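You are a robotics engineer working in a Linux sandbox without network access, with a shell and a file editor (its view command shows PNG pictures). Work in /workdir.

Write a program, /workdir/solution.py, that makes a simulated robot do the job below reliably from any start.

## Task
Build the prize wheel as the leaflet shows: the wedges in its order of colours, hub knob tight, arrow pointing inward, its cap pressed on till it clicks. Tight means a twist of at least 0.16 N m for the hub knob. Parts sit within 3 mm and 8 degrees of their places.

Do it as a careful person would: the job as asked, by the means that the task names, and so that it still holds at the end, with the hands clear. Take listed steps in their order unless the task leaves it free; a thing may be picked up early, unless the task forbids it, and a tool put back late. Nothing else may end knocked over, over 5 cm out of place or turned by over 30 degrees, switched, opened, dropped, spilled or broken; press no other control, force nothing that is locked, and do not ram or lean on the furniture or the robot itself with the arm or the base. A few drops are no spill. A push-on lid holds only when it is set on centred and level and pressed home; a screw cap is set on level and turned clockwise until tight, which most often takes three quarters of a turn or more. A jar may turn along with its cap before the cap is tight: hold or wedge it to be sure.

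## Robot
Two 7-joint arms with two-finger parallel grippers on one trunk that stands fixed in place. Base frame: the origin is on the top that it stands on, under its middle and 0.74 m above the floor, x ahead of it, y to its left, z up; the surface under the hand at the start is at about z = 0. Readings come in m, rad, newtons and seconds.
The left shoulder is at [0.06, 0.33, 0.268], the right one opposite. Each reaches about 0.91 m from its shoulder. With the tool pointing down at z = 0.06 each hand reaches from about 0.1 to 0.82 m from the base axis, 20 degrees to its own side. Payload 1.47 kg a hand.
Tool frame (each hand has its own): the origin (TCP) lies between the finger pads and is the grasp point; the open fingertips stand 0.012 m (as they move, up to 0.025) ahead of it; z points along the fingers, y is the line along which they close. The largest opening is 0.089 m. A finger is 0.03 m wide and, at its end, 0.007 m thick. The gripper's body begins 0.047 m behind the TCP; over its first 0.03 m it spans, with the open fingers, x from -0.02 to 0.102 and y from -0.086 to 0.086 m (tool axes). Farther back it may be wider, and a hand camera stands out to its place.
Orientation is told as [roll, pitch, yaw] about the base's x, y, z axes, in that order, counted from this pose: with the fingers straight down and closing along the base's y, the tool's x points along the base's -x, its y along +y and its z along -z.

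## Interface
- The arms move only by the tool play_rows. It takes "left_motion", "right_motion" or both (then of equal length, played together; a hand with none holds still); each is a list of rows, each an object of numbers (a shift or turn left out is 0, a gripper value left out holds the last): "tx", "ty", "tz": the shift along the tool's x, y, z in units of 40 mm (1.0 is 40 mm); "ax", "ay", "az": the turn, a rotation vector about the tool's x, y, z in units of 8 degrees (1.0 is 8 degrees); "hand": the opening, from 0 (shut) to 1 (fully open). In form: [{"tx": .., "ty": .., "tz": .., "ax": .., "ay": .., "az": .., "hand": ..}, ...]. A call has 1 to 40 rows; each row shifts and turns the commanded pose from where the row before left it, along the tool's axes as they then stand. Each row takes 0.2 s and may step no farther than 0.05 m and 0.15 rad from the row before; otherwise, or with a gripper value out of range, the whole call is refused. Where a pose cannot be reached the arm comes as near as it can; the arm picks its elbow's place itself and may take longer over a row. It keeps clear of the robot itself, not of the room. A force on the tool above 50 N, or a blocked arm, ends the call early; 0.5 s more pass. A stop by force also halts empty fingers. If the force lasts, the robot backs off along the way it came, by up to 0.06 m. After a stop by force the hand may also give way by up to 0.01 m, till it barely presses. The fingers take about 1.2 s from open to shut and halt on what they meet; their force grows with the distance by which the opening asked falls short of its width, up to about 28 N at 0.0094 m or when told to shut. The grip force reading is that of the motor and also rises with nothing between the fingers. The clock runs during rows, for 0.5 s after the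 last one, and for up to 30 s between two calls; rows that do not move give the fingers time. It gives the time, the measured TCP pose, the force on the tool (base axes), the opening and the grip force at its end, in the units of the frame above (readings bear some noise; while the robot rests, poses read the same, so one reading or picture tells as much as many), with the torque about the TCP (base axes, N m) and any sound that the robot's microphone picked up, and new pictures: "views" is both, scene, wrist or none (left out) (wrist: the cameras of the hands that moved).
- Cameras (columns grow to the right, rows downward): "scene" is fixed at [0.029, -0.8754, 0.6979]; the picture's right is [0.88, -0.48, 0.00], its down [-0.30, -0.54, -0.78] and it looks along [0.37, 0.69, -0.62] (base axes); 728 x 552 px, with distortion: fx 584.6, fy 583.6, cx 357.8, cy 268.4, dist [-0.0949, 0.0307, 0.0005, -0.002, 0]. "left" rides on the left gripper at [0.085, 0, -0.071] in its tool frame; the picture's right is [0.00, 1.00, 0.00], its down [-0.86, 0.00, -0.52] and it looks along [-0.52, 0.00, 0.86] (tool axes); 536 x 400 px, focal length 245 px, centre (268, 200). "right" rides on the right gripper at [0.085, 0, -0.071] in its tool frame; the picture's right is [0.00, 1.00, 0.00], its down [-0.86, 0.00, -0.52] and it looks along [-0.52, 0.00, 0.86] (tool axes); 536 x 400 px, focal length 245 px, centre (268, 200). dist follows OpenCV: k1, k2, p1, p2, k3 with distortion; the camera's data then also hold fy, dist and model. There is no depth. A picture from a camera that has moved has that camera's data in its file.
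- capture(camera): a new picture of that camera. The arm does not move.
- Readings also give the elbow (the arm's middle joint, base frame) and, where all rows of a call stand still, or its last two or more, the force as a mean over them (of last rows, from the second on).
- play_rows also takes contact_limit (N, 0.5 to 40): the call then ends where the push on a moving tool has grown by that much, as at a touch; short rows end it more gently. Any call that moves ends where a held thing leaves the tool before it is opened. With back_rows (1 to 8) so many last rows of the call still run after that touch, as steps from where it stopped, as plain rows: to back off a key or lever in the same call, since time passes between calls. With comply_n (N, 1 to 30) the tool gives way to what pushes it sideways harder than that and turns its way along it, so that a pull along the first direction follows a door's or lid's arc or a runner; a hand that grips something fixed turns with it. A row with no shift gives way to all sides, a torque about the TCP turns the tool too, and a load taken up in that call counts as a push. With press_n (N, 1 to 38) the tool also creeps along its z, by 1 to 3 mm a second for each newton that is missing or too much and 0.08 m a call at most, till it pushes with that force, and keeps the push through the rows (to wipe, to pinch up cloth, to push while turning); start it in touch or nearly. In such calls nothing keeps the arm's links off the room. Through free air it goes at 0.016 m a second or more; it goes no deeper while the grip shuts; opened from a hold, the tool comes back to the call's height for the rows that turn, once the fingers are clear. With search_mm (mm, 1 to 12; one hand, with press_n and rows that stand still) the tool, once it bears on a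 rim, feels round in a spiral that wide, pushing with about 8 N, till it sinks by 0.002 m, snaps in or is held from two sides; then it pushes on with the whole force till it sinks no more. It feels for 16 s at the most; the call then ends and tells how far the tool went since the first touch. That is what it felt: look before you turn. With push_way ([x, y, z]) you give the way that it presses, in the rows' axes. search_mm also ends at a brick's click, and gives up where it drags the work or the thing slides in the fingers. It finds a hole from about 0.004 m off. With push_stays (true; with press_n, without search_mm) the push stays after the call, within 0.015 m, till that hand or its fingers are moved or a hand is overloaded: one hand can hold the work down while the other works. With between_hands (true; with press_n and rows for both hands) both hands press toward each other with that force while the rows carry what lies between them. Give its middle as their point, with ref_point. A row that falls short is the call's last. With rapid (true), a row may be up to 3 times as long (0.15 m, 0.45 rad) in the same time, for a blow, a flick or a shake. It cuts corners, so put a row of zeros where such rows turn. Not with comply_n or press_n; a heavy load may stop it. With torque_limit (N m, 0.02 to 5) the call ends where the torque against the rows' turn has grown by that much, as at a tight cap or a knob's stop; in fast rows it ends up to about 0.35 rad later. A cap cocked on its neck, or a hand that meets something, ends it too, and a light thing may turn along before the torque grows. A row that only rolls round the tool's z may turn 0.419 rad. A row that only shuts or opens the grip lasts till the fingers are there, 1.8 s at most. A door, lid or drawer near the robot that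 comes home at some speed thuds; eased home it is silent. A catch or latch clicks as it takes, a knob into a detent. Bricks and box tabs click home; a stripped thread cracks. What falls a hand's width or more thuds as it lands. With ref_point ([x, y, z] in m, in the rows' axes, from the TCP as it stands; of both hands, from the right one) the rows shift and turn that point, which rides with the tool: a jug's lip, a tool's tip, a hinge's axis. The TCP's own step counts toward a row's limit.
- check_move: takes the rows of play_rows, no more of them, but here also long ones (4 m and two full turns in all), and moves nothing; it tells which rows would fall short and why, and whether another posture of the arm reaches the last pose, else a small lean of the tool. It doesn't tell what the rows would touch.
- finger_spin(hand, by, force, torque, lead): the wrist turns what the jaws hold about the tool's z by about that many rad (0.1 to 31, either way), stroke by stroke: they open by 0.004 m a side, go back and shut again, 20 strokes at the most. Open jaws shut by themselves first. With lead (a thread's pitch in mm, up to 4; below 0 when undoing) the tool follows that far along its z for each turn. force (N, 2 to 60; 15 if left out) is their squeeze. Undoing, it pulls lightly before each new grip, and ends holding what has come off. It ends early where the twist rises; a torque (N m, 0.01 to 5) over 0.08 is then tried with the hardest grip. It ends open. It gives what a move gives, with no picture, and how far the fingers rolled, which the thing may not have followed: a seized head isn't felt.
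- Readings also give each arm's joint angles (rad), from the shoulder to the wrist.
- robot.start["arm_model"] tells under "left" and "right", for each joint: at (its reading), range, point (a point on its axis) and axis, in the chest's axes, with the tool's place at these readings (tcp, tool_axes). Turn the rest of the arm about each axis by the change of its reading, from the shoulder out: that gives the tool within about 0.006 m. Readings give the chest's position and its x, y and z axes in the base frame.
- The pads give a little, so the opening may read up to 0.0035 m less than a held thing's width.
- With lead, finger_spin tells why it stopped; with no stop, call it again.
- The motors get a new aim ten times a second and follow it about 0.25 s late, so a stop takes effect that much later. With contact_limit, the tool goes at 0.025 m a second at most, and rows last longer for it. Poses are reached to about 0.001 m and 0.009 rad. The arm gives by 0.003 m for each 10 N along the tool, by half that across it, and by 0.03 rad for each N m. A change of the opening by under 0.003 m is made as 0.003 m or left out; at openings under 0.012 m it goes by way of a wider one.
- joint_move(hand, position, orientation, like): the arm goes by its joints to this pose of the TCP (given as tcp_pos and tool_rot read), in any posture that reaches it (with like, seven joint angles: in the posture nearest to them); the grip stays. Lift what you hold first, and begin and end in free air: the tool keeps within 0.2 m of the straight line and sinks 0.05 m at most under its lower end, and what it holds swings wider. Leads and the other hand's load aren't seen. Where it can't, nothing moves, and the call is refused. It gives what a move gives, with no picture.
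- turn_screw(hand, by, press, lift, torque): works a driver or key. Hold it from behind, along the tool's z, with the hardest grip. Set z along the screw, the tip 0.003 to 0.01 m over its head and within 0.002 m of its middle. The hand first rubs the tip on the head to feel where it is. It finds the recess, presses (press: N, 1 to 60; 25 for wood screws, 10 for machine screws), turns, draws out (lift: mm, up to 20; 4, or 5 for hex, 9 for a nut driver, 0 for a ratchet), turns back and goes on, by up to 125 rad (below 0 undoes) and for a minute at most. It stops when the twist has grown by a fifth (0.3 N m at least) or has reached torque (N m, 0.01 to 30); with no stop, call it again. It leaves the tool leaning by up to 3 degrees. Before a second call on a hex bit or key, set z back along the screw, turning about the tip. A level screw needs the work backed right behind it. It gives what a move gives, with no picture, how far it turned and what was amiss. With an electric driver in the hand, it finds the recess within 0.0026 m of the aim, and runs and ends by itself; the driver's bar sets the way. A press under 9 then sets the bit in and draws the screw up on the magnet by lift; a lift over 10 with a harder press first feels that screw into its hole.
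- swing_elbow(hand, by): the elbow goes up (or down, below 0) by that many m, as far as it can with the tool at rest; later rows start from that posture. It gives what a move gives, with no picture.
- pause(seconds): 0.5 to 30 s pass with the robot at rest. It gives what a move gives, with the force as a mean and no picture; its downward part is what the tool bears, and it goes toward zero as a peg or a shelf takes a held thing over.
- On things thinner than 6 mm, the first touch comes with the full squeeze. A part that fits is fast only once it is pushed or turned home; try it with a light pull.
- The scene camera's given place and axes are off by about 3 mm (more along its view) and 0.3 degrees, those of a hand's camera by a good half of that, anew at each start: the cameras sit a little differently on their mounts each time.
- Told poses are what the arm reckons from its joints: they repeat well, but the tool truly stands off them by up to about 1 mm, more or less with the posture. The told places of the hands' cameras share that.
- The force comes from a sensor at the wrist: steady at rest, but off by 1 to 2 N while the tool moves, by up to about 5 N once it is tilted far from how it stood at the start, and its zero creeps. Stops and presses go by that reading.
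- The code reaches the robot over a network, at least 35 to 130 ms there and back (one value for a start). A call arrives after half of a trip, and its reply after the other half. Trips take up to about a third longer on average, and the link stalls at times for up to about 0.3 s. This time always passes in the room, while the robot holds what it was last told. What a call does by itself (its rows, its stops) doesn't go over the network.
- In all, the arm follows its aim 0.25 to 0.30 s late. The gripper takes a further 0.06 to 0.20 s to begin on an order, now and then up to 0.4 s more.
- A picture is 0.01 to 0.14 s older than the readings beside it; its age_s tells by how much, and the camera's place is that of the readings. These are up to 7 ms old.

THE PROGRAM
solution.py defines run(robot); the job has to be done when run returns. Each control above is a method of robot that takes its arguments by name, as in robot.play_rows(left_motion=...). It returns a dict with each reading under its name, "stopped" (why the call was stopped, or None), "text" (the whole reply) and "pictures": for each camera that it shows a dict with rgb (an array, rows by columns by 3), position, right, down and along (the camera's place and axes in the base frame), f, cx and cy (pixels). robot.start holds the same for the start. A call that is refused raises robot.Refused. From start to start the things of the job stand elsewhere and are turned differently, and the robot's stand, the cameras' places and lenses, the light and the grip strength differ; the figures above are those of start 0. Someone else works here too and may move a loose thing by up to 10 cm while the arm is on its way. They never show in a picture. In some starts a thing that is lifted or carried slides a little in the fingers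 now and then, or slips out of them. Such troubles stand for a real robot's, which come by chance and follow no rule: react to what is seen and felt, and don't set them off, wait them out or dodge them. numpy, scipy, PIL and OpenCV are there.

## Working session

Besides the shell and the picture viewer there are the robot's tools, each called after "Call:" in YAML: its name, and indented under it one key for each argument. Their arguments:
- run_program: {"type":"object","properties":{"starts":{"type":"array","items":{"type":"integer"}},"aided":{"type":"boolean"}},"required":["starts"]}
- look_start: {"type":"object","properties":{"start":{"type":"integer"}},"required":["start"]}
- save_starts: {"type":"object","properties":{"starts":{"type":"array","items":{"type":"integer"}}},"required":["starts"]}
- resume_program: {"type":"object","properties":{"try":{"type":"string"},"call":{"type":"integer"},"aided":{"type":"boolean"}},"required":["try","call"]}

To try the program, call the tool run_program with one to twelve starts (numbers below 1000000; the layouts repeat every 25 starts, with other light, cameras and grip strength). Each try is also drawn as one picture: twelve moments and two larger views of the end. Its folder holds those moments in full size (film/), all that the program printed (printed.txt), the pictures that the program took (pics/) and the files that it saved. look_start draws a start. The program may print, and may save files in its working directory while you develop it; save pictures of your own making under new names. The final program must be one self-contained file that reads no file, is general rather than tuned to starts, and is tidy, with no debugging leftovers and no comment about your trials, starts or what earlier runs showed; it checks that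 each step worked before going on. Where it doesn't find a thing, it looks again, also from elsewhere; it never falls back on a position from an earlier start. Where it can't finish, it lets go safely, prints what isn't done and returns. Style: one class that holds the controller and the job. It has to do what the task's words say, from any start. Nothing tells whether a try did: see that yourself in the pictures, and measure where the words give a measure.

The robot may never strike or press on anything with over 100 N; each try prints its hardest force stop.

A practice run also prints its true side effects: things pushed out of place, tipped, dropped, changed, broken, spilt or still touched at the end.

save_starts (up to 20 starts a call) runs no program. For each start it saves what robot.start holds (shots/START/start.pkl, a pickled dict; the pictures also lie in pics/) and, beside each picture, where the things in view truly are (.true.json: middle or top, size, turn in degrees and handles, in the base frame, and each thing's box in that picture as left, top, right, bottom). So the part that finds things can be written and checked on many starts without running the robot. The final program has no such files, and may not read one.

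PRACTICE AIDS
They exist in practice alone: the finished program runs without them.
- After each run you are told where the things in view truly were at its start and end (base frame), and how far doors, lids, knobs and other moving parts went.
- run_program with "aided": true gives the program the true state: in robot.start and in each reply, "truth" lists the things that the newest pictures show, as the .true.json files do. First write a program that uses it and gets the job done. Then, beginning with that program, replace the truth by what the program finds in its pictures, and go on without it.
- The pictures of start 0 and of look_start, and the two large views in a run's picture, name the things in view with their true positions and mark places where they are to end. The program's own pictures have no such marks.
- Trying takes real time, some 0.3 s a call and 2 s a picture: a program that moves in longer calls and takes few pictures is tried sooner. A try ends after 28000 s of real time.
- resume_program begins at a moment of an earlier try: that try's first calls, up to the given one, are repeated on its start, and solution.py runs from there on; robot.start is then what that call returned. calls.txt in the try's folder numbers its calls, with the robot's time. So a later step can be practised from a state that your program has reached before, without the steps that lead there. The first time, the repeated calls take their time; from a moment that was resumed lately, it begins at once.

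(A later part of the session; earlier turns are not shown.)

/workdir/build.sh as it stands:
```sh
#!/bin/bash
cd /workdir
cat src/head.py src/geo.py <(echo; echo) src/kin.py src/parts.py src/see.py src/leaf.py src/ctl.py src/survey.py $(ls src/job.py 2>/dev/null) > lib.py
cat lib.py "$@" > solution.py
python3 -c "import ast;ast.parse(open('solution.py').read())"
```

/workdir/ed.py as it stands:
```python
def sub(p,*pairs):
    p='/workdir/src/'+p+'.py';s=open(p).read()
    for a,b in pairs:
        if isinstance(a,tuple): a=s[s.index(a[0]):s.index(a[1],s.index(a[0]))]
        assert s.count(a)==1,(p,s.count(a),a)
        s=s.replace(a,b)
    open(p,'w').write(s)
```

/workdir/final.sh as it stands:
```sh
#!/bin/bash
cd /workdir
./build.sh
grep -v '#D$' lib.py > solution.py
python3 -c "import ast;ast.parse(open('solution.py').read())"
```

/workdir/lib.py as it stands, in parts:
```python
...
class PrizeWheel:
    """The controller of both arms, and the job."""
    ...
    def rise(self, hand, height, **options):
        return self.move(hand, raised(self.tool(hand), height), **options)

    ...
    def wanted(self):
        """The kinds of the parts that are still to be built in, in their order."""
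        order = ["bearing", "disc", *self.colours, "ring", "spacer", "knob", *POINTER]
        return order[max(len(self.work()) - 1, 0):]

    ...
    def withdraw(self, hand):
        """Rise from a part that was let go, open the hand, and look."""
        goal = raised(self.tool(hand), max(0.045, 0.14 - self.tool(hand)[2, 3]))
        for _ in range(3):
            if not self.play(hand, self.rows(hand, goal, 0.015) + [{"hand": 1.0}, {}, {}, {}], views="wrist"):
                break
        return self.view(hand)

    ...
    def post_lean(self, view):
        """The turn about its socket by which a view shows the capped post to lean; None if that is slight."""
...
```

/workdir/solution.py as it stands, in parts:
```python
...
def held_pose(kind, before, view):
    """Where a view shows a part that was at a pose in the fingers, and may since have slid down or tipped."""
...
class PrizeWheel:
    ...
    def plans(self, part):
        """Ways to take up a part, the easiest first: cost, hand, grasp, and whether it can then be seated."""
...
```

```bash
cd /workdir && cat > tmp/e1.py <<'E'
from ed import sub
sub('job',
('''            view = self.withdraw(hand)

    def stand_clear''','''            view = self.withdraw(hand)
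        if self.post_lean(view) is not None:
            raise RuntimeError("the post keeps leaning in its socket")

    def stand_clear'''),
('''            print(f"Stopped, because {trouble}. Not fitted: {', '.join(self.wanted())}.")
''','''            undone = "fitting the " + ", ".join(self.wanted()) if self.wanted() else "setting the post upright"
            print(f"Stopped, because {trouble}. Not done: {undone}.")
'''))
E
PYTHONPATH=. python3 tmp/e1.py && cat > dev_x7.py <<'E'
old_settle=PrizeWheel.settle
def settle(w,hand,*a,**k):
    old_settle(w,hand,*a,**k)
    if w.held[hand] and sys._getframe(1).f_code.co_name=='insert':
        w.rise(hand,-.012,step=.003,contact_limit=5);raise RuntimeError('of a test')
PrizeWheel.settle=settle
E
./build.sh dev_job.py dev_x7.py && python3 - <<'E'
import ast,re
s=open('/workdir/lib.py').read();s='\n'.join(l for l in s.split('\n') if not l.endswith('#D'));t=ast.parse(s)
names=[n.name for n in ast.walk(t) if isinstance(n,ast.FunctionDef)]+[x.id for n in t.body if isinstance(n,ast.Assign) for g in n.targets for x in ast.walk(g) if isinstance(x,ast.Name)]+['heapq','chain','product']
print('unused',[n for n in names if len(re.findall(r'\b'+n+r'\b',s))<2])
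for f in ast.walk(t):
    if isinstance(f,ast.FunctionDef):
        st={n.id for n in ast.walk(f) if isinstance(n,ast.Name) and isinstance(n.ctx,ast.Store)}|{a.arg for a in f.args.args};ld={n.id for n in ast.walk(f) if isinstance(n,ast.Name) and isinstance(n.ctx,ast.Load)}
        if st-ld-{'_','self'}: print(f.name,st-ld-{'_','self'})
E
```

```text
unused ['run', '__init__']
route {'checked'}
rescue {'cost'}
in_hand {'support'}
catch_thread {'slack'}
fetch {'cost'}
```

Call:
resume_program:
  try: "022_start52"
  call: 288

```text
start 52: the program ran to its end; ended at 632 s after 25 calls; force stops 0; side effects: none; picture: runs/039_start52/film.png
truly, at the start (base frame, m): wheel base middle [0.418, -0.027, 0.042], turned -96.0 degrees; thrust bearing middle [0.184, -0.386, 0.006], turned -11.0 degrees; wheel disc middle [0.41, -0.314, 0.015], turned -87.0 degrees; teal wedge middle [0.352, 0.258, 0.013], turned -112.0 degrees; yellow wedge middle [0.215, 0.418, 0.013], turned -164.0 degrees; purple wedge middle [0.562, 0.26, 0.013], turned 96.0 degrees; red wedge middle [0.239, 0.216, 0.013], turned -87.0 degrees; teal wedge middle [0.587, 0.423, 0.013], turned -52.0 degrees; yellow wedge middle [0.192, -0.082, 0.013], turned -175.0 degrees; purple wedge middle [0.161, 0.106, 0.013], turned -174.0 degrees; red wedge middle [0.327, 0.474, 0.013], turned 178.0 degrees; keeper ring middle [0.147, -0.483, 0.006], turned -155.0 degrees; brass spacer middle [0.427, -0.5, 0.005], turned -30.0 degrees; pointer post middle [0.514, 0.139, 0.037], turned -93.0 degrees; pointer arrow middle [0.244, -0.56, 0.005], turned 130.0 degrees; hub knob middle [0.2, -0.21, 0.014], turned 82.0 degrees
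truly, at the end (base frame, m): wheel base middle [0.418, -0.028, 0.042], turned -96.0 degrees; wheel disc middle [0.418, -0.028, 0.047], turned -51.0 degrees; teal wedge middle [0.424, 0.033, 0.051], turned 84.0 degrees; yellow wedge middle [0.38, 0.02, 0.051], turned 128.0 degrees; purple wedge middle [0.478, -0.034, 0.051], turned -6.0 degrees; red wedge middle [0.371, -0.066, 0.051], turned -141.0 degrees; teal wedge middle [0.411, -0.088, 0.051], turned -96.0 degrees; yellow wedge middle [0.456, -0.075, 0.051], turned -51.0 degrees; purple wedge middle [0.357, -0.02, 0.051], turned 174.0 degrees; red wedge middle [0.465, 0.01, 0.051], turned 39.0 degrees; keeper ring middle [0.419, -0.028, 0.052], turned -116.0 degrees; brass spacer middle [0.418, -0.028, 0.067], turned 76.0 degrees; pointer post middle [0.356, -0.2, 0.037], turned -134.0 degrees; pointer arrow middle [0.244, -0.56, 0.005], turned 130.0 degrees; hub knob middle [0.418, -0.028, 0.087], turned 106.0 degrees; pointer cap middle [0.696, -0.394, 0.008], turned -54.0 degrees
resumed (np.float64(0.00028284271247460134), '/workdir/runs/022_start52/self288.pkl')
wall 70 cpu 6 built 14  355.8 -200.4    0.9    9.4    0.1 -778.2] [ 355.5 -200.7    0.     0.     0.  -785.4] 24
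```

```bash
cd /workdir && tail -4 runs/039_start52/out.txt | cut -c1-150; cat > tmp/e1.py <<'E'
from ed import sub
sub('ctl',('''        stops, checked = [start, goal], {}
''','''        stops = [start, goal]
'''))
sub('job',
('''        slack = self.state[hand + "_force"][2]
''',''),
('''caught, slack, vec''','''caught, vec'''),
('''        for cost, hand, grasp, width, opening in sorted(options''','''        for _, hand, grasp, width, opening in sorted(options'''),
('''rescue", hand, round(cost, 2), width''','''rescue", hand, width'''),
('''        T, support = held_pose(held["kind"], before, view)
''','''        T = held_pose(held["kind"], before, view)
'''),
('''print("   in hand", round(support, 2), vec''','''print("   in hand", vec'''),
('''            for cost, hand, grasp, direct in plans[:16]:''','''            for _, hand, grasp, direct in plans[:16]:'''),
('''kind, hand, round(cost, 2), "direct"''','''kind, hand, "direct"'''))
sub('see',('''    return (slid, more) if differs and more > support + handicap else (T, support)''','''    return slid if differs and more > support + handicap else T'''))
E
PYTHONPATH=. python3 tmp/e1.py && grep -n "held_pose" src/*.py && ./final.sh && awk 'length>120' solution.py | wc -l && grep -n "#" solution.py && python3 -c "import solution" && md5sum solution.py && cp solution.py final_v1.py
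```

```text
Stopped, because of a test. Not done: fitting the post, arrow, cap.
      fits [0.83 0.76] [-0.1  0.3  0.  -0.1  0.3 -0.6] [-0.1 -0.   0.5  0.2  0.6 -4.8]
   in hand 0.83 [-0.1  0.3  0.  -0.1  0.3 -0.6] 0.016 
   put down [ 355.8 -200.4    0.9    9.4    0.1 -778.2] [ 355.5 -200.7    0.     0.     0.  -785.4] 24
src/job.py:467:        T = held_pose(held["kind"], before, view)
src/see.py:145:def held_pose(kind, before, view):
0
28:# Colours as ranges of hue (degrees), saturation and log brightness against the table.
45:# Poses, and models made of edges
124:# Fitting models to pictures
269:# The arms, and the room that they take
409:# The kit
526:# For each kind of part: its model, its colour, and the turn after which it looks the same.
542:# For each kind of part: its width between the fingers, how high the fingertips stand, and the turn between grips.
549:# For the kinds that can also be gripped by their ends: their length and their middle.
552:# For each kind of part: the part that it goes on, and the heights above the table of its seat,
553:# of the mouth where the fit gets close, and of what it has to clear on the way there.
562:# For each kind that the fingertips may push home: the opening for that, and the height of the face pushed.
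566:# Shifts (along the fingers' width, along their closing line) that are tried when a part will not go in.
572:# In the leaflet's frame: where the kit is laid out, and the wall and the room kept for the neighbours' things.
578:# Seeing parts
734:    # A slide down looks much like a shift toward the camera, and is the likelier of the two.
780:        if colour == "blue":  # The wheel leaves only the rim of the base in view.
806:# Reading the leaflet
874:    # Readings and pictures
905:    # What the arms have to keep clear of
958:    # Moves
1087:    # Finding things
1341:    # The wheel as far as it is built
1422:    # Planning how a part gets there
1507:    # Handling a part
1701:        # What goes on the post hides it unless the hand stands aside.
1812:    # The job
eb82861a4487b922e15a9c834b1dc7a5  solution.py
```

Call:
run_program:
  starts: [202,204,205,207,208,209,210,212,213,215,216,218]

```text
start 202: the program ran to its end; ended at 868 s after 416 calls; force stops 0; side effects: none; picture: runs/040_start202/film.png
truly, at the start (base frame, m): wheel base middle [0.418, -0.027, 0.042], turned -96.0 degrees; thrust bearing middle [0.184, -0.386, 0.006], turned -11.0 degrees; wheel disc middle [0.41, -0.314, 0.015], turned -87.0 degrees; teal wedge middle [0.352, 0.258, 0.013], turned -112.0 degrees; yellow wedge middle [0.215, 0.418, 0.013], turned -164.0 degrees; purple wedge middle [0.562, 0.26, 0.013], turned 96.0 degrees; red wedge middle [0.239, 0.216, 0.013], turned -87.0 degrees; teal wedge middle [0.587, 0.423, 0.013], turned -52.0 degrees; yellow wedge middle [0.192, -0.082, 0.013], turned -175.0 degrees; purple wedge middle [0.161, 0.106, 0.013], turned -174.0 degrees; red wedge middle [0.327, 0.474, 0.013], turned 178.0 degrees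; keeper ring middle [0.147, -0.483, 0.006], turned -155.0 degrees; brass spacer middle [0.427, -0.5, 0.005], turned -30.0 degrees; pointer post middle [0.514, 0.139, 0.037], turned -93.0 degrees; pointer arrow middle [0.244, -0.56, 0.005], turned 130.0 degrees; hub knob middle [0.2, -0.21, 0.014], turned 82.0 degrees
truly, at the end (base frame, m): wheel base middle [0.418, -0.027, 0.042], turned -96.0 degrees; wheel disc middle [0.418, -0.027, 0.047], turned -99.0 degrees; teal wedge middle [0.408, -0.088, 0.051], turned -99.0 degrees; yellow wedge middle [0.454, -0.077, 0.051], turned -54.0 degrees; purple wedge middle [0.358, -0.018, 0.051], turned 172.0 degrees; red wedge middle [0.467, 0.008, 0.051], turned 36.0 degrees; teal wedge middle [0.428, 0.032, 0.051], turned 81.0 degrees; yellow wedge middle [0.382, 0.022, 0.051], turned 126.0 degrees; purple wedge middle [0.478, -0.037, 0.051], turned -9.0 degrees; red wedge middle [0.369, -0.064, 0.051], turned -144.0 degrees; keeper ring middle [0.419, -0.027, 0.052], turned -74.0 degrees; brass spacer middle [0.419, -0.028, 0.067], turned 29.0 degrees; pointer post middle [0.507, -0.138, 0.057], turned -141.0 degrees; pointer arrow middle [0.494, -0.122, 0.077], turned -51.0 degrees; hub knob middle [0.418, -0.027, 0.087], turned 125.0 degrees; pointer cap middle [0.507, -0.138, 0.091], turned -51.0 degrees
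The prize wheel is built.

start 204: the program ran to its end; ended at 747 s after 369 calls; force stops 0; side effects: none; picture: runs/040_start204/film.png
truly, at the start (base frame, m): wheel base middle [0.363, 0.075, 0.042], turned -87.0 degrees; thrust bearing middle [0.148, 0.061, 0.006], turned 73.0 degrees; wheel disc middle [0.384, -0.208, 0.015], turned -77.0 degrees; teal wedge middle [0.372, 0.274, 0.013], turned -34.0 degrees; yellow wedge middle [0.296, 0.583, 0.013], turned -71.0 degrees; purple wedge middle [0.401, 0.535, 0.013], turned -91.0 degrees; red wedge middle [0.165, 0.253, 0.013], turned 117.0 degrees; teal wedge middle [0.557, 0.557, 0.013], turned -135.0 degrees; yellow wedge middle [0.183, 0.392, 0.013], turned -66.0 degrees; purple wedge middle [0.317, 0.407, 0.013], turned 179.0 degrees; red wedge middle [0.601, 0.414, 0.013], turned 97.0 degrees; keeper ring middle [0.164, -0.155, 0.006], turned 175.0 degrees; brass spacer middle [0.275, -0.395, 0.005], turned 88.0 degrees; pointer post middle [0.493, 0.228, 0.037], turned -92.0 degrees; pointer arrow middle [0.422, -0.457, 0.005], turned -68.0 degrees; hub knob middle [0.174, -0.258, 0.014], turned 71.0 degrees
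truly, at the end (base frame, m): wheel base middle [0.362, 0.075, 0.042], turned -87.0 degrees; wheel disc middle [0.363, 0.074, 0.047], turned -87.0 degrees; teal wedge middle [0.365, 0.013, 0.051], turned -87.0 degrees; yellow wedge middle [0.408, 0.033, 0.051], turned -42.0 degrees; purple wedge middle [0.423, 0.078, 0.051], turned 2.0 degrees; red wedge middle [0.403, 0.119, 0.051], turned 48.0 degrees; teal wedge middle [0.359, 0.134, 0.051], turned 93.0 degrees; yellow wedge middle [0.317, 0.115, 0.051], turned 138.0 degrees; purple wedge middle [0.302, 0.071, 0.051], turned -177.0 degrees; red wedge middle [0.322, 0.029, 0.051], turned -131.0 degrees; keeper ring middle [0.362, 0.073, 0.052], turned -160.0 degrees; brass spacer middle [0.363, 0.074, 0.067], turned 158.0 degrees; pointer post middle [0.467, -0.021, 0.057], turned -132.0 degrees; pointer arrow middle [0.453, -0.007, 0.077], turned -43.0 degrees; hub knob middle [0.362, 0.075, 0.087], turned 82.0 degrees; pointer cap middle [0.467, -0.021, 0.091], turned -43.0 degrees
The prize wheel is built.

start 205: the program ran to its end; ended at 763 s after 372 calls; force stops 0; side effects: none; picture: runs/040_start205/film.png
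truly, at the start (base frame, m): wheel base middle [0.406, 0.075, 0.042], turned -96.0 degrees; thrust bearing middle [0.171, -0.087, 0.006], turned -142.0 degrees; wheel disc middle [0.444, -0.2, 0.015], turned -80.0 degrees; teal wedge middle [0.397, 0.267, 0.013], turned 0.0 degrees; yellow wedge middle [0.291, 0.529, 0.013], turned 142.0 degrees; purple wedge middle [0.394, 0.409, 0.013], turned 15.0 degrees; red wedge middle [0.166, 0.208, 0.013], turned -172.0 degrees; teal wedge middle [0.624, 0.541, 0.013], turned 21.0 degrees; yellow wedge middle [0.22, 0.321, 0.013], turned 105.0 degrees; purple wedge middle [0.453, 0.52, 0.013], turned -171.0 degrees; red wedge middle [0.601, 0.366, 0.013], turned -113.0 degrees; keeper ring middle [0.142, 0.044, 0.006], turned -114.0 degrees; brass spacer middle [0.165, -0.308, 0.005], turned -115.0 degrees; pointer post middle [0.409, 0.336, 0.037], turned -82.0 degrees; pointer arrow middle [0.436, -0.407, 0.005], turned -165.0 degrees; hub knob middle [0.353, -0.381, 0.014], turned -16.0 degrees
truly, at the end (base frame, m): wheel base middle [0.406, 0.075, 0.042], turned -96.0 degrees; wheel disc middle [0.406, 0.074, 0.047], turned -96.0 degrees; teal wedge middle [0.4, 0.013, 0.051], turned -96.0 degrees; yellow wedge middle [0.445, 0.026, 0.051], turned -51.0 degrees; purple wedge middle [0.467, 0.068, 0.051], turned -6.0 degrees; red wedge middle [0.454, 0.113, 0.051], turned 39.0 degrees; teal wedge middle [0.413, 0.135, 0.051], turned 84.0 degrees; yellow wedge middle [0.368, 0.121, 0.051], turned 129.0 degrees; purple wedge middle [0.346, 0.081, 0.051], turned 175.0 degrees; red wedge middle [0.359, 0.035, 0.051], turned -141.0 degrees; keeper ring middle [0.406, 0.074, 0.052], turned -97.0 degrees; brass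 spacer middle [0.406, 0.074, 0.067], turned 127.0 degrees; pointer post middle [0.495, -0.035, 0.057], turned -141.0 degrees; pointer arrow middle [0.483, -0.019, 0.077], turned -51.0 degrees; hub knob middle [0.406, 0.075, 0.087], turned 98.0 degrees; pointer cap middle [0.495, -0.035, 0.091], turned 129.0 degrees
The prize wheel is built.

start 207: the program ran to its end; ended at 756 s after 383 calls; force stops 0; side effects: none; picture: runs/040_start207/film.png
truly, at the start (base frame, m): wheel base middle [0.406, 0.074, 0.042], turned -93.0 degrees; thrust bearing middle [0.256, -0.341, 0.006], turned 157.0 degrees; wheel disc middle [0.412, -0.221, 0.015], turned -88.0 degrees; teal wedge middle [0.272, 0.277, 0.013], turned 4.0 degrees; yellow wedge middle [0.154, 0.432, 0.013], turned 107.0 degrees; purple wedge middle [0.529, 0.348, 0.013], turned -177.0 degrees; red wedge middle [0.211, 0.099, 0.013], turned 57.0 degrees; teal wedge middle [0.612, 0.478, 0.013], turned -177.0 degrees; yellow wedge middle [0.356, 0.503, 0.013], turned 69.0 degrees; purple wedge middle [0.392, 0.294, 0.013], turned 171.0 degrees; red wedge middle [0.468, 0.502, 0.013], turned -107.0 degrees; keeper ring middle [0.291, -0.437, 0.006], turned -143.0 degrees; brass spacer middle [0.469, -0.448, 0.005], turned 162.0 degrees; pointer post middle [0.482, 0.244, 0.037], turned -64.0 degrees; pointer arrow middle [0.223, -0.139, 0.005], turned 1.0 degrees; hub knob middle [0.613, -0.425, 0.014], turned 0.0 degrees
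truly, at the end (base frame, m): wheel base middle [0.406, 0.074, 0.042], turned -93.0 degrees; wheel disc middle [0.407, 0.074, 0.047], turned -48.0 degrees; teal wedge middle [0.41, 0.135, 0.051], turned 87.0 degrees; yellow wedge middle [0.447, 0.029, 0.051], turned -48.0 degrees; purple wedge middle [0.467, 0.071, 0.051], turned -3.0 degrees; red wedge middle [0.361, 0.034, 0.051], turned -139.0 degrees; teal wedge middle [0.403, 0.013, 0.051], turned -93.0 degrees; yellow wedge middle [0.365, 0.119, 0.051], turned 132.0 degrees; purple wedge middle [0.345, 0.077, 0.051], turned 177.0 degrees; red wedge middle [0.452, 0.115, 0.051], turned 42.0 degrees; keeper ring middle [0.407, 0.074, 0.052], turned -34.0 degrees; brass spacer middle [0.406, 0.073, 0.067], turned -138.0 degrees; pointer post middle [0.5, -0.032, 0.057], turned -138.0 degrees; pointer arrow middle [0.487, -0.017, 0.077], turned -49.0 degrees; hub knob middle [0.406, 0.074, 0.087], turned 118.0 degrees; pointer cap middle [0.5, -0.032, 0.091], turned 42.0 degrees
The prize wheel is built.

start 208: the program ran to its end; ended at 733 s after 378 calls; force stops 0; side effects: none; picture: runs/040_start208/film.png
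truly, at the start (base frame, m): wheel base middle [0.433, 0.178, 0.042], turned -89.0 degrees; thrust bearing middle [0.095, -0.06, 0.006], turned 0.0 degrees; wheel disc middle [0.426, -0.12, 0.015], turned -82.0 degrees; teal wedge middle [0.39, 0.365, 0.013], turned -3.0 degrees; yellow wedge middle [0.319, 0.679, 0.013], turned -70.0 degrees; purple wedge middle [0.51, 0.455, 0.013], turned -177.0 degrees; red wedge middle [0.184, 0.531, 0.013], turned -19.0 degrees; teal wedge middle [0.495, 0.588, 0.013], turned 158.0 degrees; yellow wedge middle [0.246, 0.384, 0.013], turned -161.0 degrees; purple wedge middle [0.404, 0.483, 0.013], turned 177.0 degrees; red wedge middle [0.301, 0.558, 0.013], turned 2.0 degrees; keeper ring middle [0.183, 0.264, 0.006], turned 80.0 degrees; brass spacer middle [0.243, -0.107, 0.005], turned 54.0 degrees; pointer post middle [0.524, 0.327, 0.037], turned -73.0 degrees; pointer arrow middle [0.478, -0.307, 0.005], turned -89.0 degrees; pointer cap middle [0.664, -0.233, 0.008], turned 173.0 degrees
truly, at the end (base frame, m): wheel base middle [0.433, 0.178, 0.042], turned -89.0 degrees; wheel disc middle [0.433, 0.178, 0.047], turned -43.0 degrees; teal wedge middle [0.434, 0.117, 0.051], turned -88.0 degrees; yellow wedge middle [0.477, 0.136, 0.051], turned -43.0 degrees; purple wedge middle [0.493, 0.18, 0.051], turned 2.0 degrees; red wedge middle [0.475, 0.223, 0.051], turned 47.0 degrees; teal wedge middle [0.431, 0.239, 0.051], turned 92.0 degrees; yellow wedge middle [0.388, 0.22, 0.051], turned 137.0 degrees; purple wedge middle [0.372, 0.176, 0.051], turned -178.0 degrees; red wedge middle [0.391, 0.134, 0.051], turned -132.0 degrees; keeper ring middle [0.434, 0.178, 0.052], turned 37.0 degrees; brass spacer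 middle [0.433, 0.178, 0.067], turned 101.0 degrees; pointer post middle [0.534, 0.081, 0.057], turned -44.0 degrees; pointer arrow middle [0.52, 0.095, 0.077], turned -44.0 degrees; hub knob middle [0.433, 0.178, 0.087], turned -9.0 degrees; pointer cap middle [0.534, 0.081, 0.091], turned -135.0 degrees
The prize wheel is built.

start 209: the program ran to its end; ended at 907 s after 482 calls; force stops 0; side effects: none; picture: runs/040_start209/film.png
truly, at the start (base frame, m): wheel base middle [0.4, 0.188, 0.042], turned -86.0 degrees; thrust bearing middle [0.209, -0.081, 0.006], turned 144.0 degrees; wheel disc middle [0.408, -0.13, 0.015], turned -74.0 degrees; teal wedge middle [0.409, 0.387, 0.013], turned -68.0 degrees; yellow wedge middle [0.045, 0.479, 0.013], turned 2.0 degrees; purple wedge middle [0.616, 0.5, 0.013], turned -15.0 degrees; red wedge middle [0.266, 0.526, 0.013], turned -35.0 degrees; teal wedge middle [0.497, 0.677, 0.013], turned 176.0 degrees; yellow wedge middle [0.177, 0.242, 0.013], turned 114.0 degrees; purple wedge middle [0.286, 0.398, 0.013], turned 107.0 degrees; red wedge middle [0.421, 0.504, 0.013], turned 14.0 degrees; keeper ring middle [0.194, 0.106, 0.006], turned -60.0 degrees; brass spacer middle [0.309, -0.321, 0.005], turned -165.0 degrees; pointer post middle [0.5, 0.412, 0.037], turned -63.0 degrees; pointer arrow middle [0.617, -0.134, 0.005], turned 140.0 degrees; hub knob middle [0.628, -0.312, 0.014], turned 28.0 degrees
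truly, at the end (base frame, m): wheel base middle [0.4, 0.188, 0.042], turned -86.0 degrees; wheel disc middle [0.4, 0.188, 0.047], turned -85.0 degrees; teal wedge middle [0.395, 0.249, 0.051], turned 94.0 degrees; yellow wedge middle [0.447, 0.149, 0.051], turned -41.0 degrees; purple wedge middle [0.34, 0.183, 0.051], turned -176.0 degrees; red wedge middle [0.439, 0.235, 0.051], turned 50.0 degrees; teal wedge middle [0.405, 0.128, 0.051], turned -86.0 degrees; yellow wedge middle [0.354, 0.228, 0.051], turned 140.0 degrees; purple wedge middle [0.461, 0.194, 0.051], turned 5.0 degrees; red wedge middle [0.361, 0.143, 0.051], turned -130.0 degrees; keeper ring middle [0.4, 0.188, 0.052], turned -101.0 degrees; brass spacer middle [0.4, 0.188, 0.067], turned -93.0 degrees; pointer post middle [0.508, 0.096, 0.057], turned -131.0 degrees; pointer arrow middle [0.492, 0.109, 0.077], turned -41.0 degrees; hub knob middle [0.4, 0.188, 0.087], turned 131.0 degrees; pointer cap middle [0.508, 0.096, 0.091], turned 139.0 degrees
The prize wheel is built.

start 210: the program ran to its end; ended at 1037 s after 519 calls; force stops 0; side effects: none; picture: runs/040_start210/film.png
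truly, at the start (base frame, m): wheel base middle [0.411, 0.022, 0.042], turned -86.0 degrees; thrust bearing middle [0.162, -0.209, 0.006], turned -18.0 degrees; wheel disc middle [0.434, -0.271, 0.015], turned -77.0 degrees; teal wedge middle [0.176, 0.253, 0.013], turned 76.0 degrees; yellow wedge middle [0.235, 0.511, 0.013], turned 50.0 degrees; purple wedge middle [0.653, 0.327, 0.013], turned -9.0 degrees; red wedge middle [0.367, 0.227, 0.013], turned 72.0 degrees; teal wedge middle [0.639, 0.44, 0.013], turned -157.0 degrees; yellow wedge middle [0.18, 0.11, 0.013], turned 23.0 degrees; purple wedge middle [0.502, 0.293, 0.013], turned -64.0 degrees; red wedge middle [0.42, 0.452, 0.013], turned 118.0 degrees; keeper ring middle [0.152, -0.097, 0.006], turned 56.0 degrees; brass spacer middle [0.259, -0.45, 0.005], turned 13.0 degrees; pointer post middle [0.523, 0.199, 0.037], turned -65.0 degrees; pointer arrow middle [0.233, -0.307, 0.005], turned 180.0 degrees; hub knob middle [0.376, -0.486, 0.014], turned 88.0 degrees
truly, at the end (base frame, m): wheel base middle [0.411, 0.022, 0.042], turned -86.0 degrees; wheel disc middle [0.411, 0.022, 0.047], turned -85.0 degrees; teal wedge middle [0.406, 0.082, 0.051], turned 95.0 degrees; yellow wedge middle [0.365, 0.061, 0.051], turned 141.0 degrees; purple wedge middle [0.351, 0.016, 0.051], turned -174.0 degrees; red wedge middle [0.372, -0.025, 0.051], turned -130.0 degrees; teal wedge middle [0.416, -0.04, 0.051], turned -85.0 degrees; yellow wedge middle [0.458, -0.018, 0.051], turned -40.0 degrees; purple wedge middle [0.472, 0.027, 0.051], turned 5.0 degrees; red wedge middle [0.45, 0.068, 0.051], turned 50.0 degrees; keeper ring middle [0.411, 0.022, 0.052], turned 16.0 degrees; brass spacer middle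 [0.412, 0.022, 0.067], turned 45.0 degrees; pointer post middle [0.518, -0.071, 0.057], turned -131.0 degrees; pointer arrow middle [0.503, -0.057, 0.077], turned -42.0 degrees; hub knob middle [0.411, 0.022, 0.087], turned -168.0 degrees; pointer cap middle [0.518, -0.071, 0.091], turned -131.0 degrees
The prize wheel is built.

start 212: the program ran to its end; ended at 713 s after 354 calls; force stops 0; side effects: none; picture: runs/040_start212/film.png
truly, at the start (base frame, m): wheel base middle [0.403, -0.232, 0.042], turned -87.0 degrees; thrust bearing middle [0.218, -0.215, 0.006], turned -121.0 degrees; wheel disc middle [0.399, -0.509, 0.015], turned -81.0 degrees; teal wedge middle [0.393, -0.035, 0.013], turned 5.0 degrees; yellow wedge middle [0.416, 0.192, 0.013], turned 1.0 degrees; purple wedge middle [0.549, 0.084, 0.013], turned -93.0 degrees; red wedge middle [0.187, 0.141, 0.013], turned 147.0 degrees; teal wedge middle [0.657, 0.131, 0.013], turned 172.0 degrees; yellow wedge middle [0.292, 0.02, 0.013], turned -179.0 degrees; purple wedge middle [0.447, 0.08, 0.013], turned 168.0 degrees; red wedge middle [0.207, -0.122, 0.013], turned 114.0 degrees; keeper ring middle [0.082, -0.46, 0.006], turned 125.0 degrees; brass spacer middle [0.161, -0.591, 0.005], turned -177.0 degrees; pointer post middle [0.53, -0.064, 0.037], turned -103.0 degrees; pointer arrow middle [0.18, -0.38, 0.005], turned 35.0 degrees; hub knob middle [0.368, -0.731, 0.014], turned 79.0 degrees
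truly, at the end (base frame, m): wheel base middle [0.402, -0.23, 0.042], turned -87.0 degrees; wheel disc middle [0.402, -0.23, 0.047], turned 4.0 degrees; teal wedge middle [0.406, -0.29, 0.051], turned -87.0 degrees; yellow wedge middle [0.448, -0.27, 0.051], turned -41.0 degrees; purple wedge middle [0.341, -0.234, 0.051], turned -177.0 degrees; red wedge middle [0.362, -0.275, 0.051], turned -131.0 degrees; teal wedge middle [0.398, -0.169, 0.051], turned 94.0 degrees; yellow wedge middle [0.356, -0.189, 0.051], turned 139.0 degrees; purple wedge middle [0.464, -0.225, 0.051], turned 4.0 degrees; red wedge middle [0.443, -0.183, 0.051], turned 49.0 degrees; keeper ring middle [0.403, -0.23, 0.052], turned 174.0 degrees; brass spacer middle [0.402, -0.23, 0.067], turned -16.0 degrees; pointer post middle [0.508, -0.324, 0.057], turned 138.0 degrees; pointer arrow middle [0.493, -0.31, 0.077], turned -42.0 degrees; hub knob middle [0.402, -0.23, 0.087], turned 91.0 degrees; pointer cap middle [0.508, -0.324, 0.091], turned -132.0 degrees
The prize wheel is built.

start 213: the program ran to its end; ended at 884 s after 463 calls; force stops 0; side effects: none; picture: runs/040_start213/film.png
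truly, at the start (base frame, m): wheel base middle [0.398, -0.216, 0.042], turned -89.0 degrees; thrust bearing middle [0.196, -0.289, 0.006], turned -47.0 degrees; wheel disc middle [0.428, -0.481, 0.015], turned -81.0 degrees; teal wedge middle [0.445, -0.023, 0.013], turned -90.0 degrees; yellow wedge middle [0.194, 0.287, 0.013], turned -163.0 degrees; purple wedge middle [0.505, 0.077, 0.013], turned 3.0 degrees; red wedge middle [0.141, -0.009, 0.013], turned 88.0 degrees; teal wedge middle [0.583, 0.218, 0.013], turned 96.0 degrees; yellow wedge middle [0.204, -0.13, 0.013], turned 63.0 degrees; purple wedge middle [0.317, 0.099, 0.013], turned 161.0 degrees; red wedge middle [0.341, 0.219, 0.013], turned 138.0 degrees; keeper ring middle [0.413, -0.652, 0.006], turned -90.0 degrees; brass spacer middle [0.209, -0.671, 0.005], turned -169.0 degrees; pointer post middle [0.507, -0.005, 0.037], turned -74.0 degrees; pointer arrow middle [0.126, -0.41, 0.005], turned 43.0 degrees; hub knob middle [0.606, -0.742, 0.014], turned -72.0 degrees
truly, at the end (base frame, m): wheel base middle [0.398, -0.216, 0.042], turned -89.0 degrees; wheel disc middle [0.398, -0.216, 0.047], turned -45.0 degrees; teal wedge middle [0.398, -0.277, 0.051], turned -90.0 degrees; yellow wedge middle [0.355, -0.173, 0.051], turned 135.0 degrees; purple wedge middle [0.459, -0.216, 0.051], turned 0.0 degrees; red wedge middle [0.355, -0.259, 0.051], turned -135.0 degrees; teal wedge middle [0.399, -0.156, 0.051], turned 89.0 degrees; yellow wedge middle [0.441, -0.26, 0.051], turned -45.0 degrees; purple wedge middle [0.337, -0.216, 0.051], turned 180.0 degrees; red wedge middle [0.442, -0.173, 0.051], turned 45.0 degrees; keeper ring middle [0.399, -0.216, 0.052], turned -90.0 degrees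; pointer post middle [0.5, -0.315, 0.057], turned -44.0 degrees; pointer arrow middle [0.485, -0.301, 0.077], turned -44.0 degrees; pointer cap middle [0.5, -0.315, 0.091], turned -44.0 degrees; leaflet middle [0.685, -0.203, 0.133], turned -89.0 degrees; pad retainer middle [0.284, 0.41, 0.007], turned 180.0 degrees
The prize wheel is built.

start 215: the program ran to its end; ended at 739 s after 396 calls; force stops 0; side effects: none; picture: runs/040_start215/film.png
truly, at the start (base frame, m): wheel base middle [0.397, 0.08, 0.042], turned -91.0 degrees; thrust bearing middle [0.057, -0.172, 0.006], turned 125.0 degrees; wheel disc middle [0.404, -0.228, 0.015], turned -89.0 degrees; teal wedge middle [0.218, 0.298, 0.013], turned 13.0 degrees; yellow wedge middle [0.397, 0.273, 0.013], turned 108.0 degrees; purple wedge middle [0.505, 0.378, 0.013], turned 3.0 degrees; red wedge middle [0.224, 0.544, 0.013], turned -28.0 degrees; teal wedge middle [0.397, 0.506, 0.013], turned -139.0 degrees; yellow wedge middle [0.161, 0.166, 0.013], turned 51.0 degrees; purple wedge middle [0.391, 0.385, 0.013], turned 175.0 degrees; red wedge middle [0.621, 0.419, 0.013], turned 176.0 degrees; keeper ring middle [0.177, -0.008, 0.006], turned -39.0 degrees; brass spacer middle [0.219, -0.165, 0.005], turned -52.0 degrees; pointer post middle [0.551, 0.161, 0.037], turned -84.0 degrees; pointer arrow middle [0.255, -0.465, 0.005], turned 170.0 degrees; hub knob middle [0.595, -0.334, 0.014], turned -46.0 degrees
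truly, at the end (base frame, m): wheel base middle [0.398, 0.08, 0.042], turned -91.0 degrees; wheel disc middle [0.398, 0.08, 0.047], turned 1.0 degrees; teal wedge middle [0.397, 0.141, 0.051], turned 90.0 degrees; yellow wedge middle [0.354, 0.123, 0.051], turned 136.0 degrees; purple wedge middle [0.459, 0.08, 0.051], turned 1.0 degrees; red wedge middle [0.44, 0.123, 0.051], turned 46.0 degrees; teal wedge middle [0.399, 0.019, 0.051], turned -90.0 degrees; yellow wedge middle [0.442, 0.037, 0.051], turned -44.0 degrees; purple wedge middle [0.337, 0.08, 0.051], turned -179.0 degrees; red wedge middle [0.355, 0.036, 0.051], turned -134.0 degrees; keeper ring middle [0.398, 0.079, 0.052], turned 7.0 degrees; brass spacer middle [0.397, 0.081, 0.067], turned -10.0 degrees; pointer post middle [0.495, -0.022, 0.057], turned -136.0 degrees; pointer arrow middle [0.482, -0.007, 0.077], turned -47.0 degrees; hub knob middle [0.398, 0.08, 0.087], turned -34.0 degrees; pointer cap middle [0.495, -0.022, 0.091], turned -136.0 degrees
The prize wheel is built.

start 216: the program ran to its end; ended at 729 s after 373 calls; force stops 0; side effects: none; picture: runs/040_start216/film.png
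truly, at the start (base frame, m): wheel base middle [0.436, 0.076, 0.042], turned -89.0 degrees; thrust bearing middle [0.232, -0.12, 0.006], turned 174.0 degrees; wheel disc middle [0.438, -0.204, 0.015], turned -82.0 degrees; teal wedge middle [0.283, 0.291, 0.013], turned -163.0 degrees; yellow wedge middle [0.163, 0.455, 0.013], turned 155.0 degrees; purple wedge middle [0.429, 0.331, 0.013], turned 44.0 degrees; red wedge middle [0.086, 0.18, 0.013], turned -4.0 degrees; teal wedge middle [0.634, 0.402, 0.013], turned -134.0 degrees; purple wedge middle [0.282, 0.411, 0.013], turned -171.0 degrees; red wedge middle [0.402, 0.461, 0.013], turned 66.0 degrees; keeper ring middle [0.162, 0.04, 0.006], turned -2.0 degrees; brass spacer middle [0.336, -0.457, 0.005], turned -30.0 degrees; pointer post middle [0.549, 0.256, 0.037], turned -80.0 degrees; pointer arrow middle [0.256, -0.211, 0.005], turned 40.0 degrees; hub knob middle [0.081, -0.128, 0.014], turned -141.0 degrees; pointer cap middle [0.48, -0.407, 0.008], turned 152.0 degrees
truly, at the end (base frame, m): wheel base middle [0.435, 0.075, 0.042], turned -89.0 degrees; wheel disc middle [0.435, 0.075, 0.047], turned -45.0 degrees; teal wedge middle [0.434, 0.013, 0.051], turned -90.0 degrees; yellow wedge middle [0.478, 0.032, 0.051], turned -46.0 degrees; purple wedge middle [0.496, 0.074, 0.051], turned 0.0 degrees; red wedge middle [0.392, 0.032, 0.051], turned -135.0 degrees; teal wedge middle [0.436, 0.135, 0.051], turned 90.0 degrees; yellow wedge middle [0.393, 0.118, 0.051], turned 135.0 degrees; purple wedge middle [0.375, 0.075, 0.051], turned 179.0 degrees; red wedge middle [0.478, 0.117, 0.051], turned 45.0 degrees; keeper ring middle [0.435, 0.074, 0.052], turned 20.0 degrees; brass spacer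 middle [0.436, 0.075, 0.067], turned 127.0 degrees; pointer post middle [0.537, -0.023, 0.057], turned 46.0 degrees; pointer arrow middle [0.523, -0.008, 0.077], turned -44.0 degrees; hub knob middle [0.435, 0.075, 0.087], turned -2.0 degrees; pointer cap middle [0.537, -0.023, 0.091], turned -133.0 degrees
The prize wheel is built.

start 218: the program ran to its end; ended at 744 s after 357 calls; force stops 1, the hardest at 52 N; side effects: none; picture: runs/040_start218/film.png
truly, at the start (base frame, m): wheel base middle [0.415, 0.192, 0.042], turned 90.0 degrees; thrust bearing middle [0.192, -0.311, 0.006], turned -142.0 degrees; wheel disc middle [0.439, -0.072, 0.015], turned -83.0 degrees; teal wedge middle [0.155, 0.149, 0.013], turned -167.0 degrees; yellow wedge middle [0.272, 0.624, 0.013], turned 172.0 degrees; purple wedge middle [0.549, 0.479, 0.013], turned -177.0 degrees; red wedge middle [0.145, 0.501, 0.013], turned -21.0 degrees; teal wedge middle [0.549, 0.692, 0.013], turned -7.0 degrees; yellow wedge middle [0.299, 0.45, 0.013], turned -166.0 degrees; purple wedge middle [0.441, 0.524, 0.013], turned 179.0 degrees; red wedge middle [0.403, 0.651, 0.013], turned 44.0 degrees; keeper ring middle [0.203, 0.048, 0.006], turned 160.0 degrees; brass spacer middle [0.241, -0.173, 0.005], turned -152.0 degrees; pointer post middle [0.408, 0.37, 0.037], turned -77.0 degrees; pointer arrow middle [0.504, -0.332, 0.005], turned 41.0 degrees; hub knob middle [0.277, -0.293, 0.014], turned 91.0 degrees
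truly, at the end (base frame, m): wheel base middle [0.415, 0.192, 0.042], turned 89.0 degrees; wheel disc middle [0.415, 0.192, 0.047], turned -46.0 degrees; teal wedge middle [0.414, 0.131, 0.051], turned -91.0 degrees; yellow wedge middle [0.458, 0.148, 0.051], turned -46.0 degrees; purple wedge middle [0.354, 0.194, 0.051], turned 179.0 degrees; red wedge middle [0.459, 0.235, 0.051], turned 43.0 degrees; teal wedge middle [0.417, 0.253, 0.051], turned 89.0 degrees; yellow wedge middle [0.373, 0.236, 0.051], turned 134.0 degrees; purple wedge middle [0.476, 0.191, 0.051], turned -2.0 degrees; red wedge middle [0.37, 0.15, 0.051], turned -136.0 degrees; keeper ring middle [0.415, 0.193, 0.052], turned -179.0 degrees; brass spacer middle [0.415, 0.192, 0.067], turned -107.0 degrees; pointer post middle [0.316, 0.294, 0.057], turned -135.0 degrees; pointer arrow middle [0.331, 0.279, 0.077], turned 135.0 degrees; hub knob middle [0.415, 0.192, 0.087], turned 96.0 degrees; pointer cap middle [0.316, 0.294, 0.091], turned -135.0 degrees
The prize wheel is built.
```

```bash
cd /workdir && md5sum solution.py final_v1.py runs/040_start202/solution.py && ls runs/040_start218 runs/040_start218/film && ls runs/040_start218/pics | head -8 && cat runs/040_start218/printed.txt && head -5 runs/040_start218/calls.txt && for d in runs/040_*; do echo $d $(awk '{print $4}' $d/calls.txt | sort | uniq -c | tr -s ' \n' ' '); done; grep -il "stop\|force" runs/040_start218/calls.txt; ls runs/040_start218/pics/*.json | tail -1 | xargs cat
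```

```text
eb82861a4487b922e15a9c834b1dc7a5  solution.py
eb82861a4487b922e15a9c834b1dc7a5  final_v1.py
eb82861a4487b922e15a9c834b1dc7a5  runs/040_start202/solution.py
runs/040_start218:
calls.txt
film
film.png
pics
printed.txt
solution.py

runs/040_start218/film:
00_0s.png
01_24s.png
02_48s.png
03_89s.png
04_119s.png
05_154s.png
06_197s.png
07_250s.png
08_311s.png
09_429s.png
10_633s.png
11_744s.png
000_left.json
000_left.png
000_right.json
000_right.png
000_scene.json
000_scene.png
008_right.json
008_right.png
The prize wheel is built.
1 5.4 s joint_move
2 7.5 s joint_move
3 10.1 s joint_move
4 11.6 s joint_move
5 12.4 s play_rows
runs/040_start202 39 check_move 3 finger_spin 77 joint_move 297 play_rows
runs/040_start204 38 check_move 3 finger_spin 61 joint_move 264 play_rows
runs/040_start205 34 check_move 3 finger_spin 61 joint_move 274 play_rows
runs/040_start207 34 check_move 3 finger_spin 60 joint_move 286 play_rows
runs/040_start208 36 check_move 3 finger_spin 65 joint_move 274 play_rows
runs/040_start209 44 check_move 3 finger_spin 91 joint_move 335 play_rows
runs/040_start210 45 check_move 3 finger_spin 107 joint_move 364 play_rows
runs/040_start212 34 check_move 3 finger_spin 50 joint_move 266 play_rows
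runs/040_start213 40 check_move 3 finger_spin 79 joint_move 341 play_rows
runs/040_start215 38 check_move 3 finger_spin 73 joint_move 280 play_rows
runs/040_start216 34 check_move 3 finger_spin 60 joint_move 274 play_rows
runs/040_start218 36 check_move 3 finger_spin 61 joint_move 254 play_rows
{"position": [0.3747, 0.2329, 0.2265], "right": [-0.7131, -0.701, 0.0048], "down": [-0.5985, 0.6124, 0.5165], "along": [-0.365, 0.3655, -0.8562], "f": 245.3, "cx": 268.0, "cy": 200.0, "age_s": 0.016}
```

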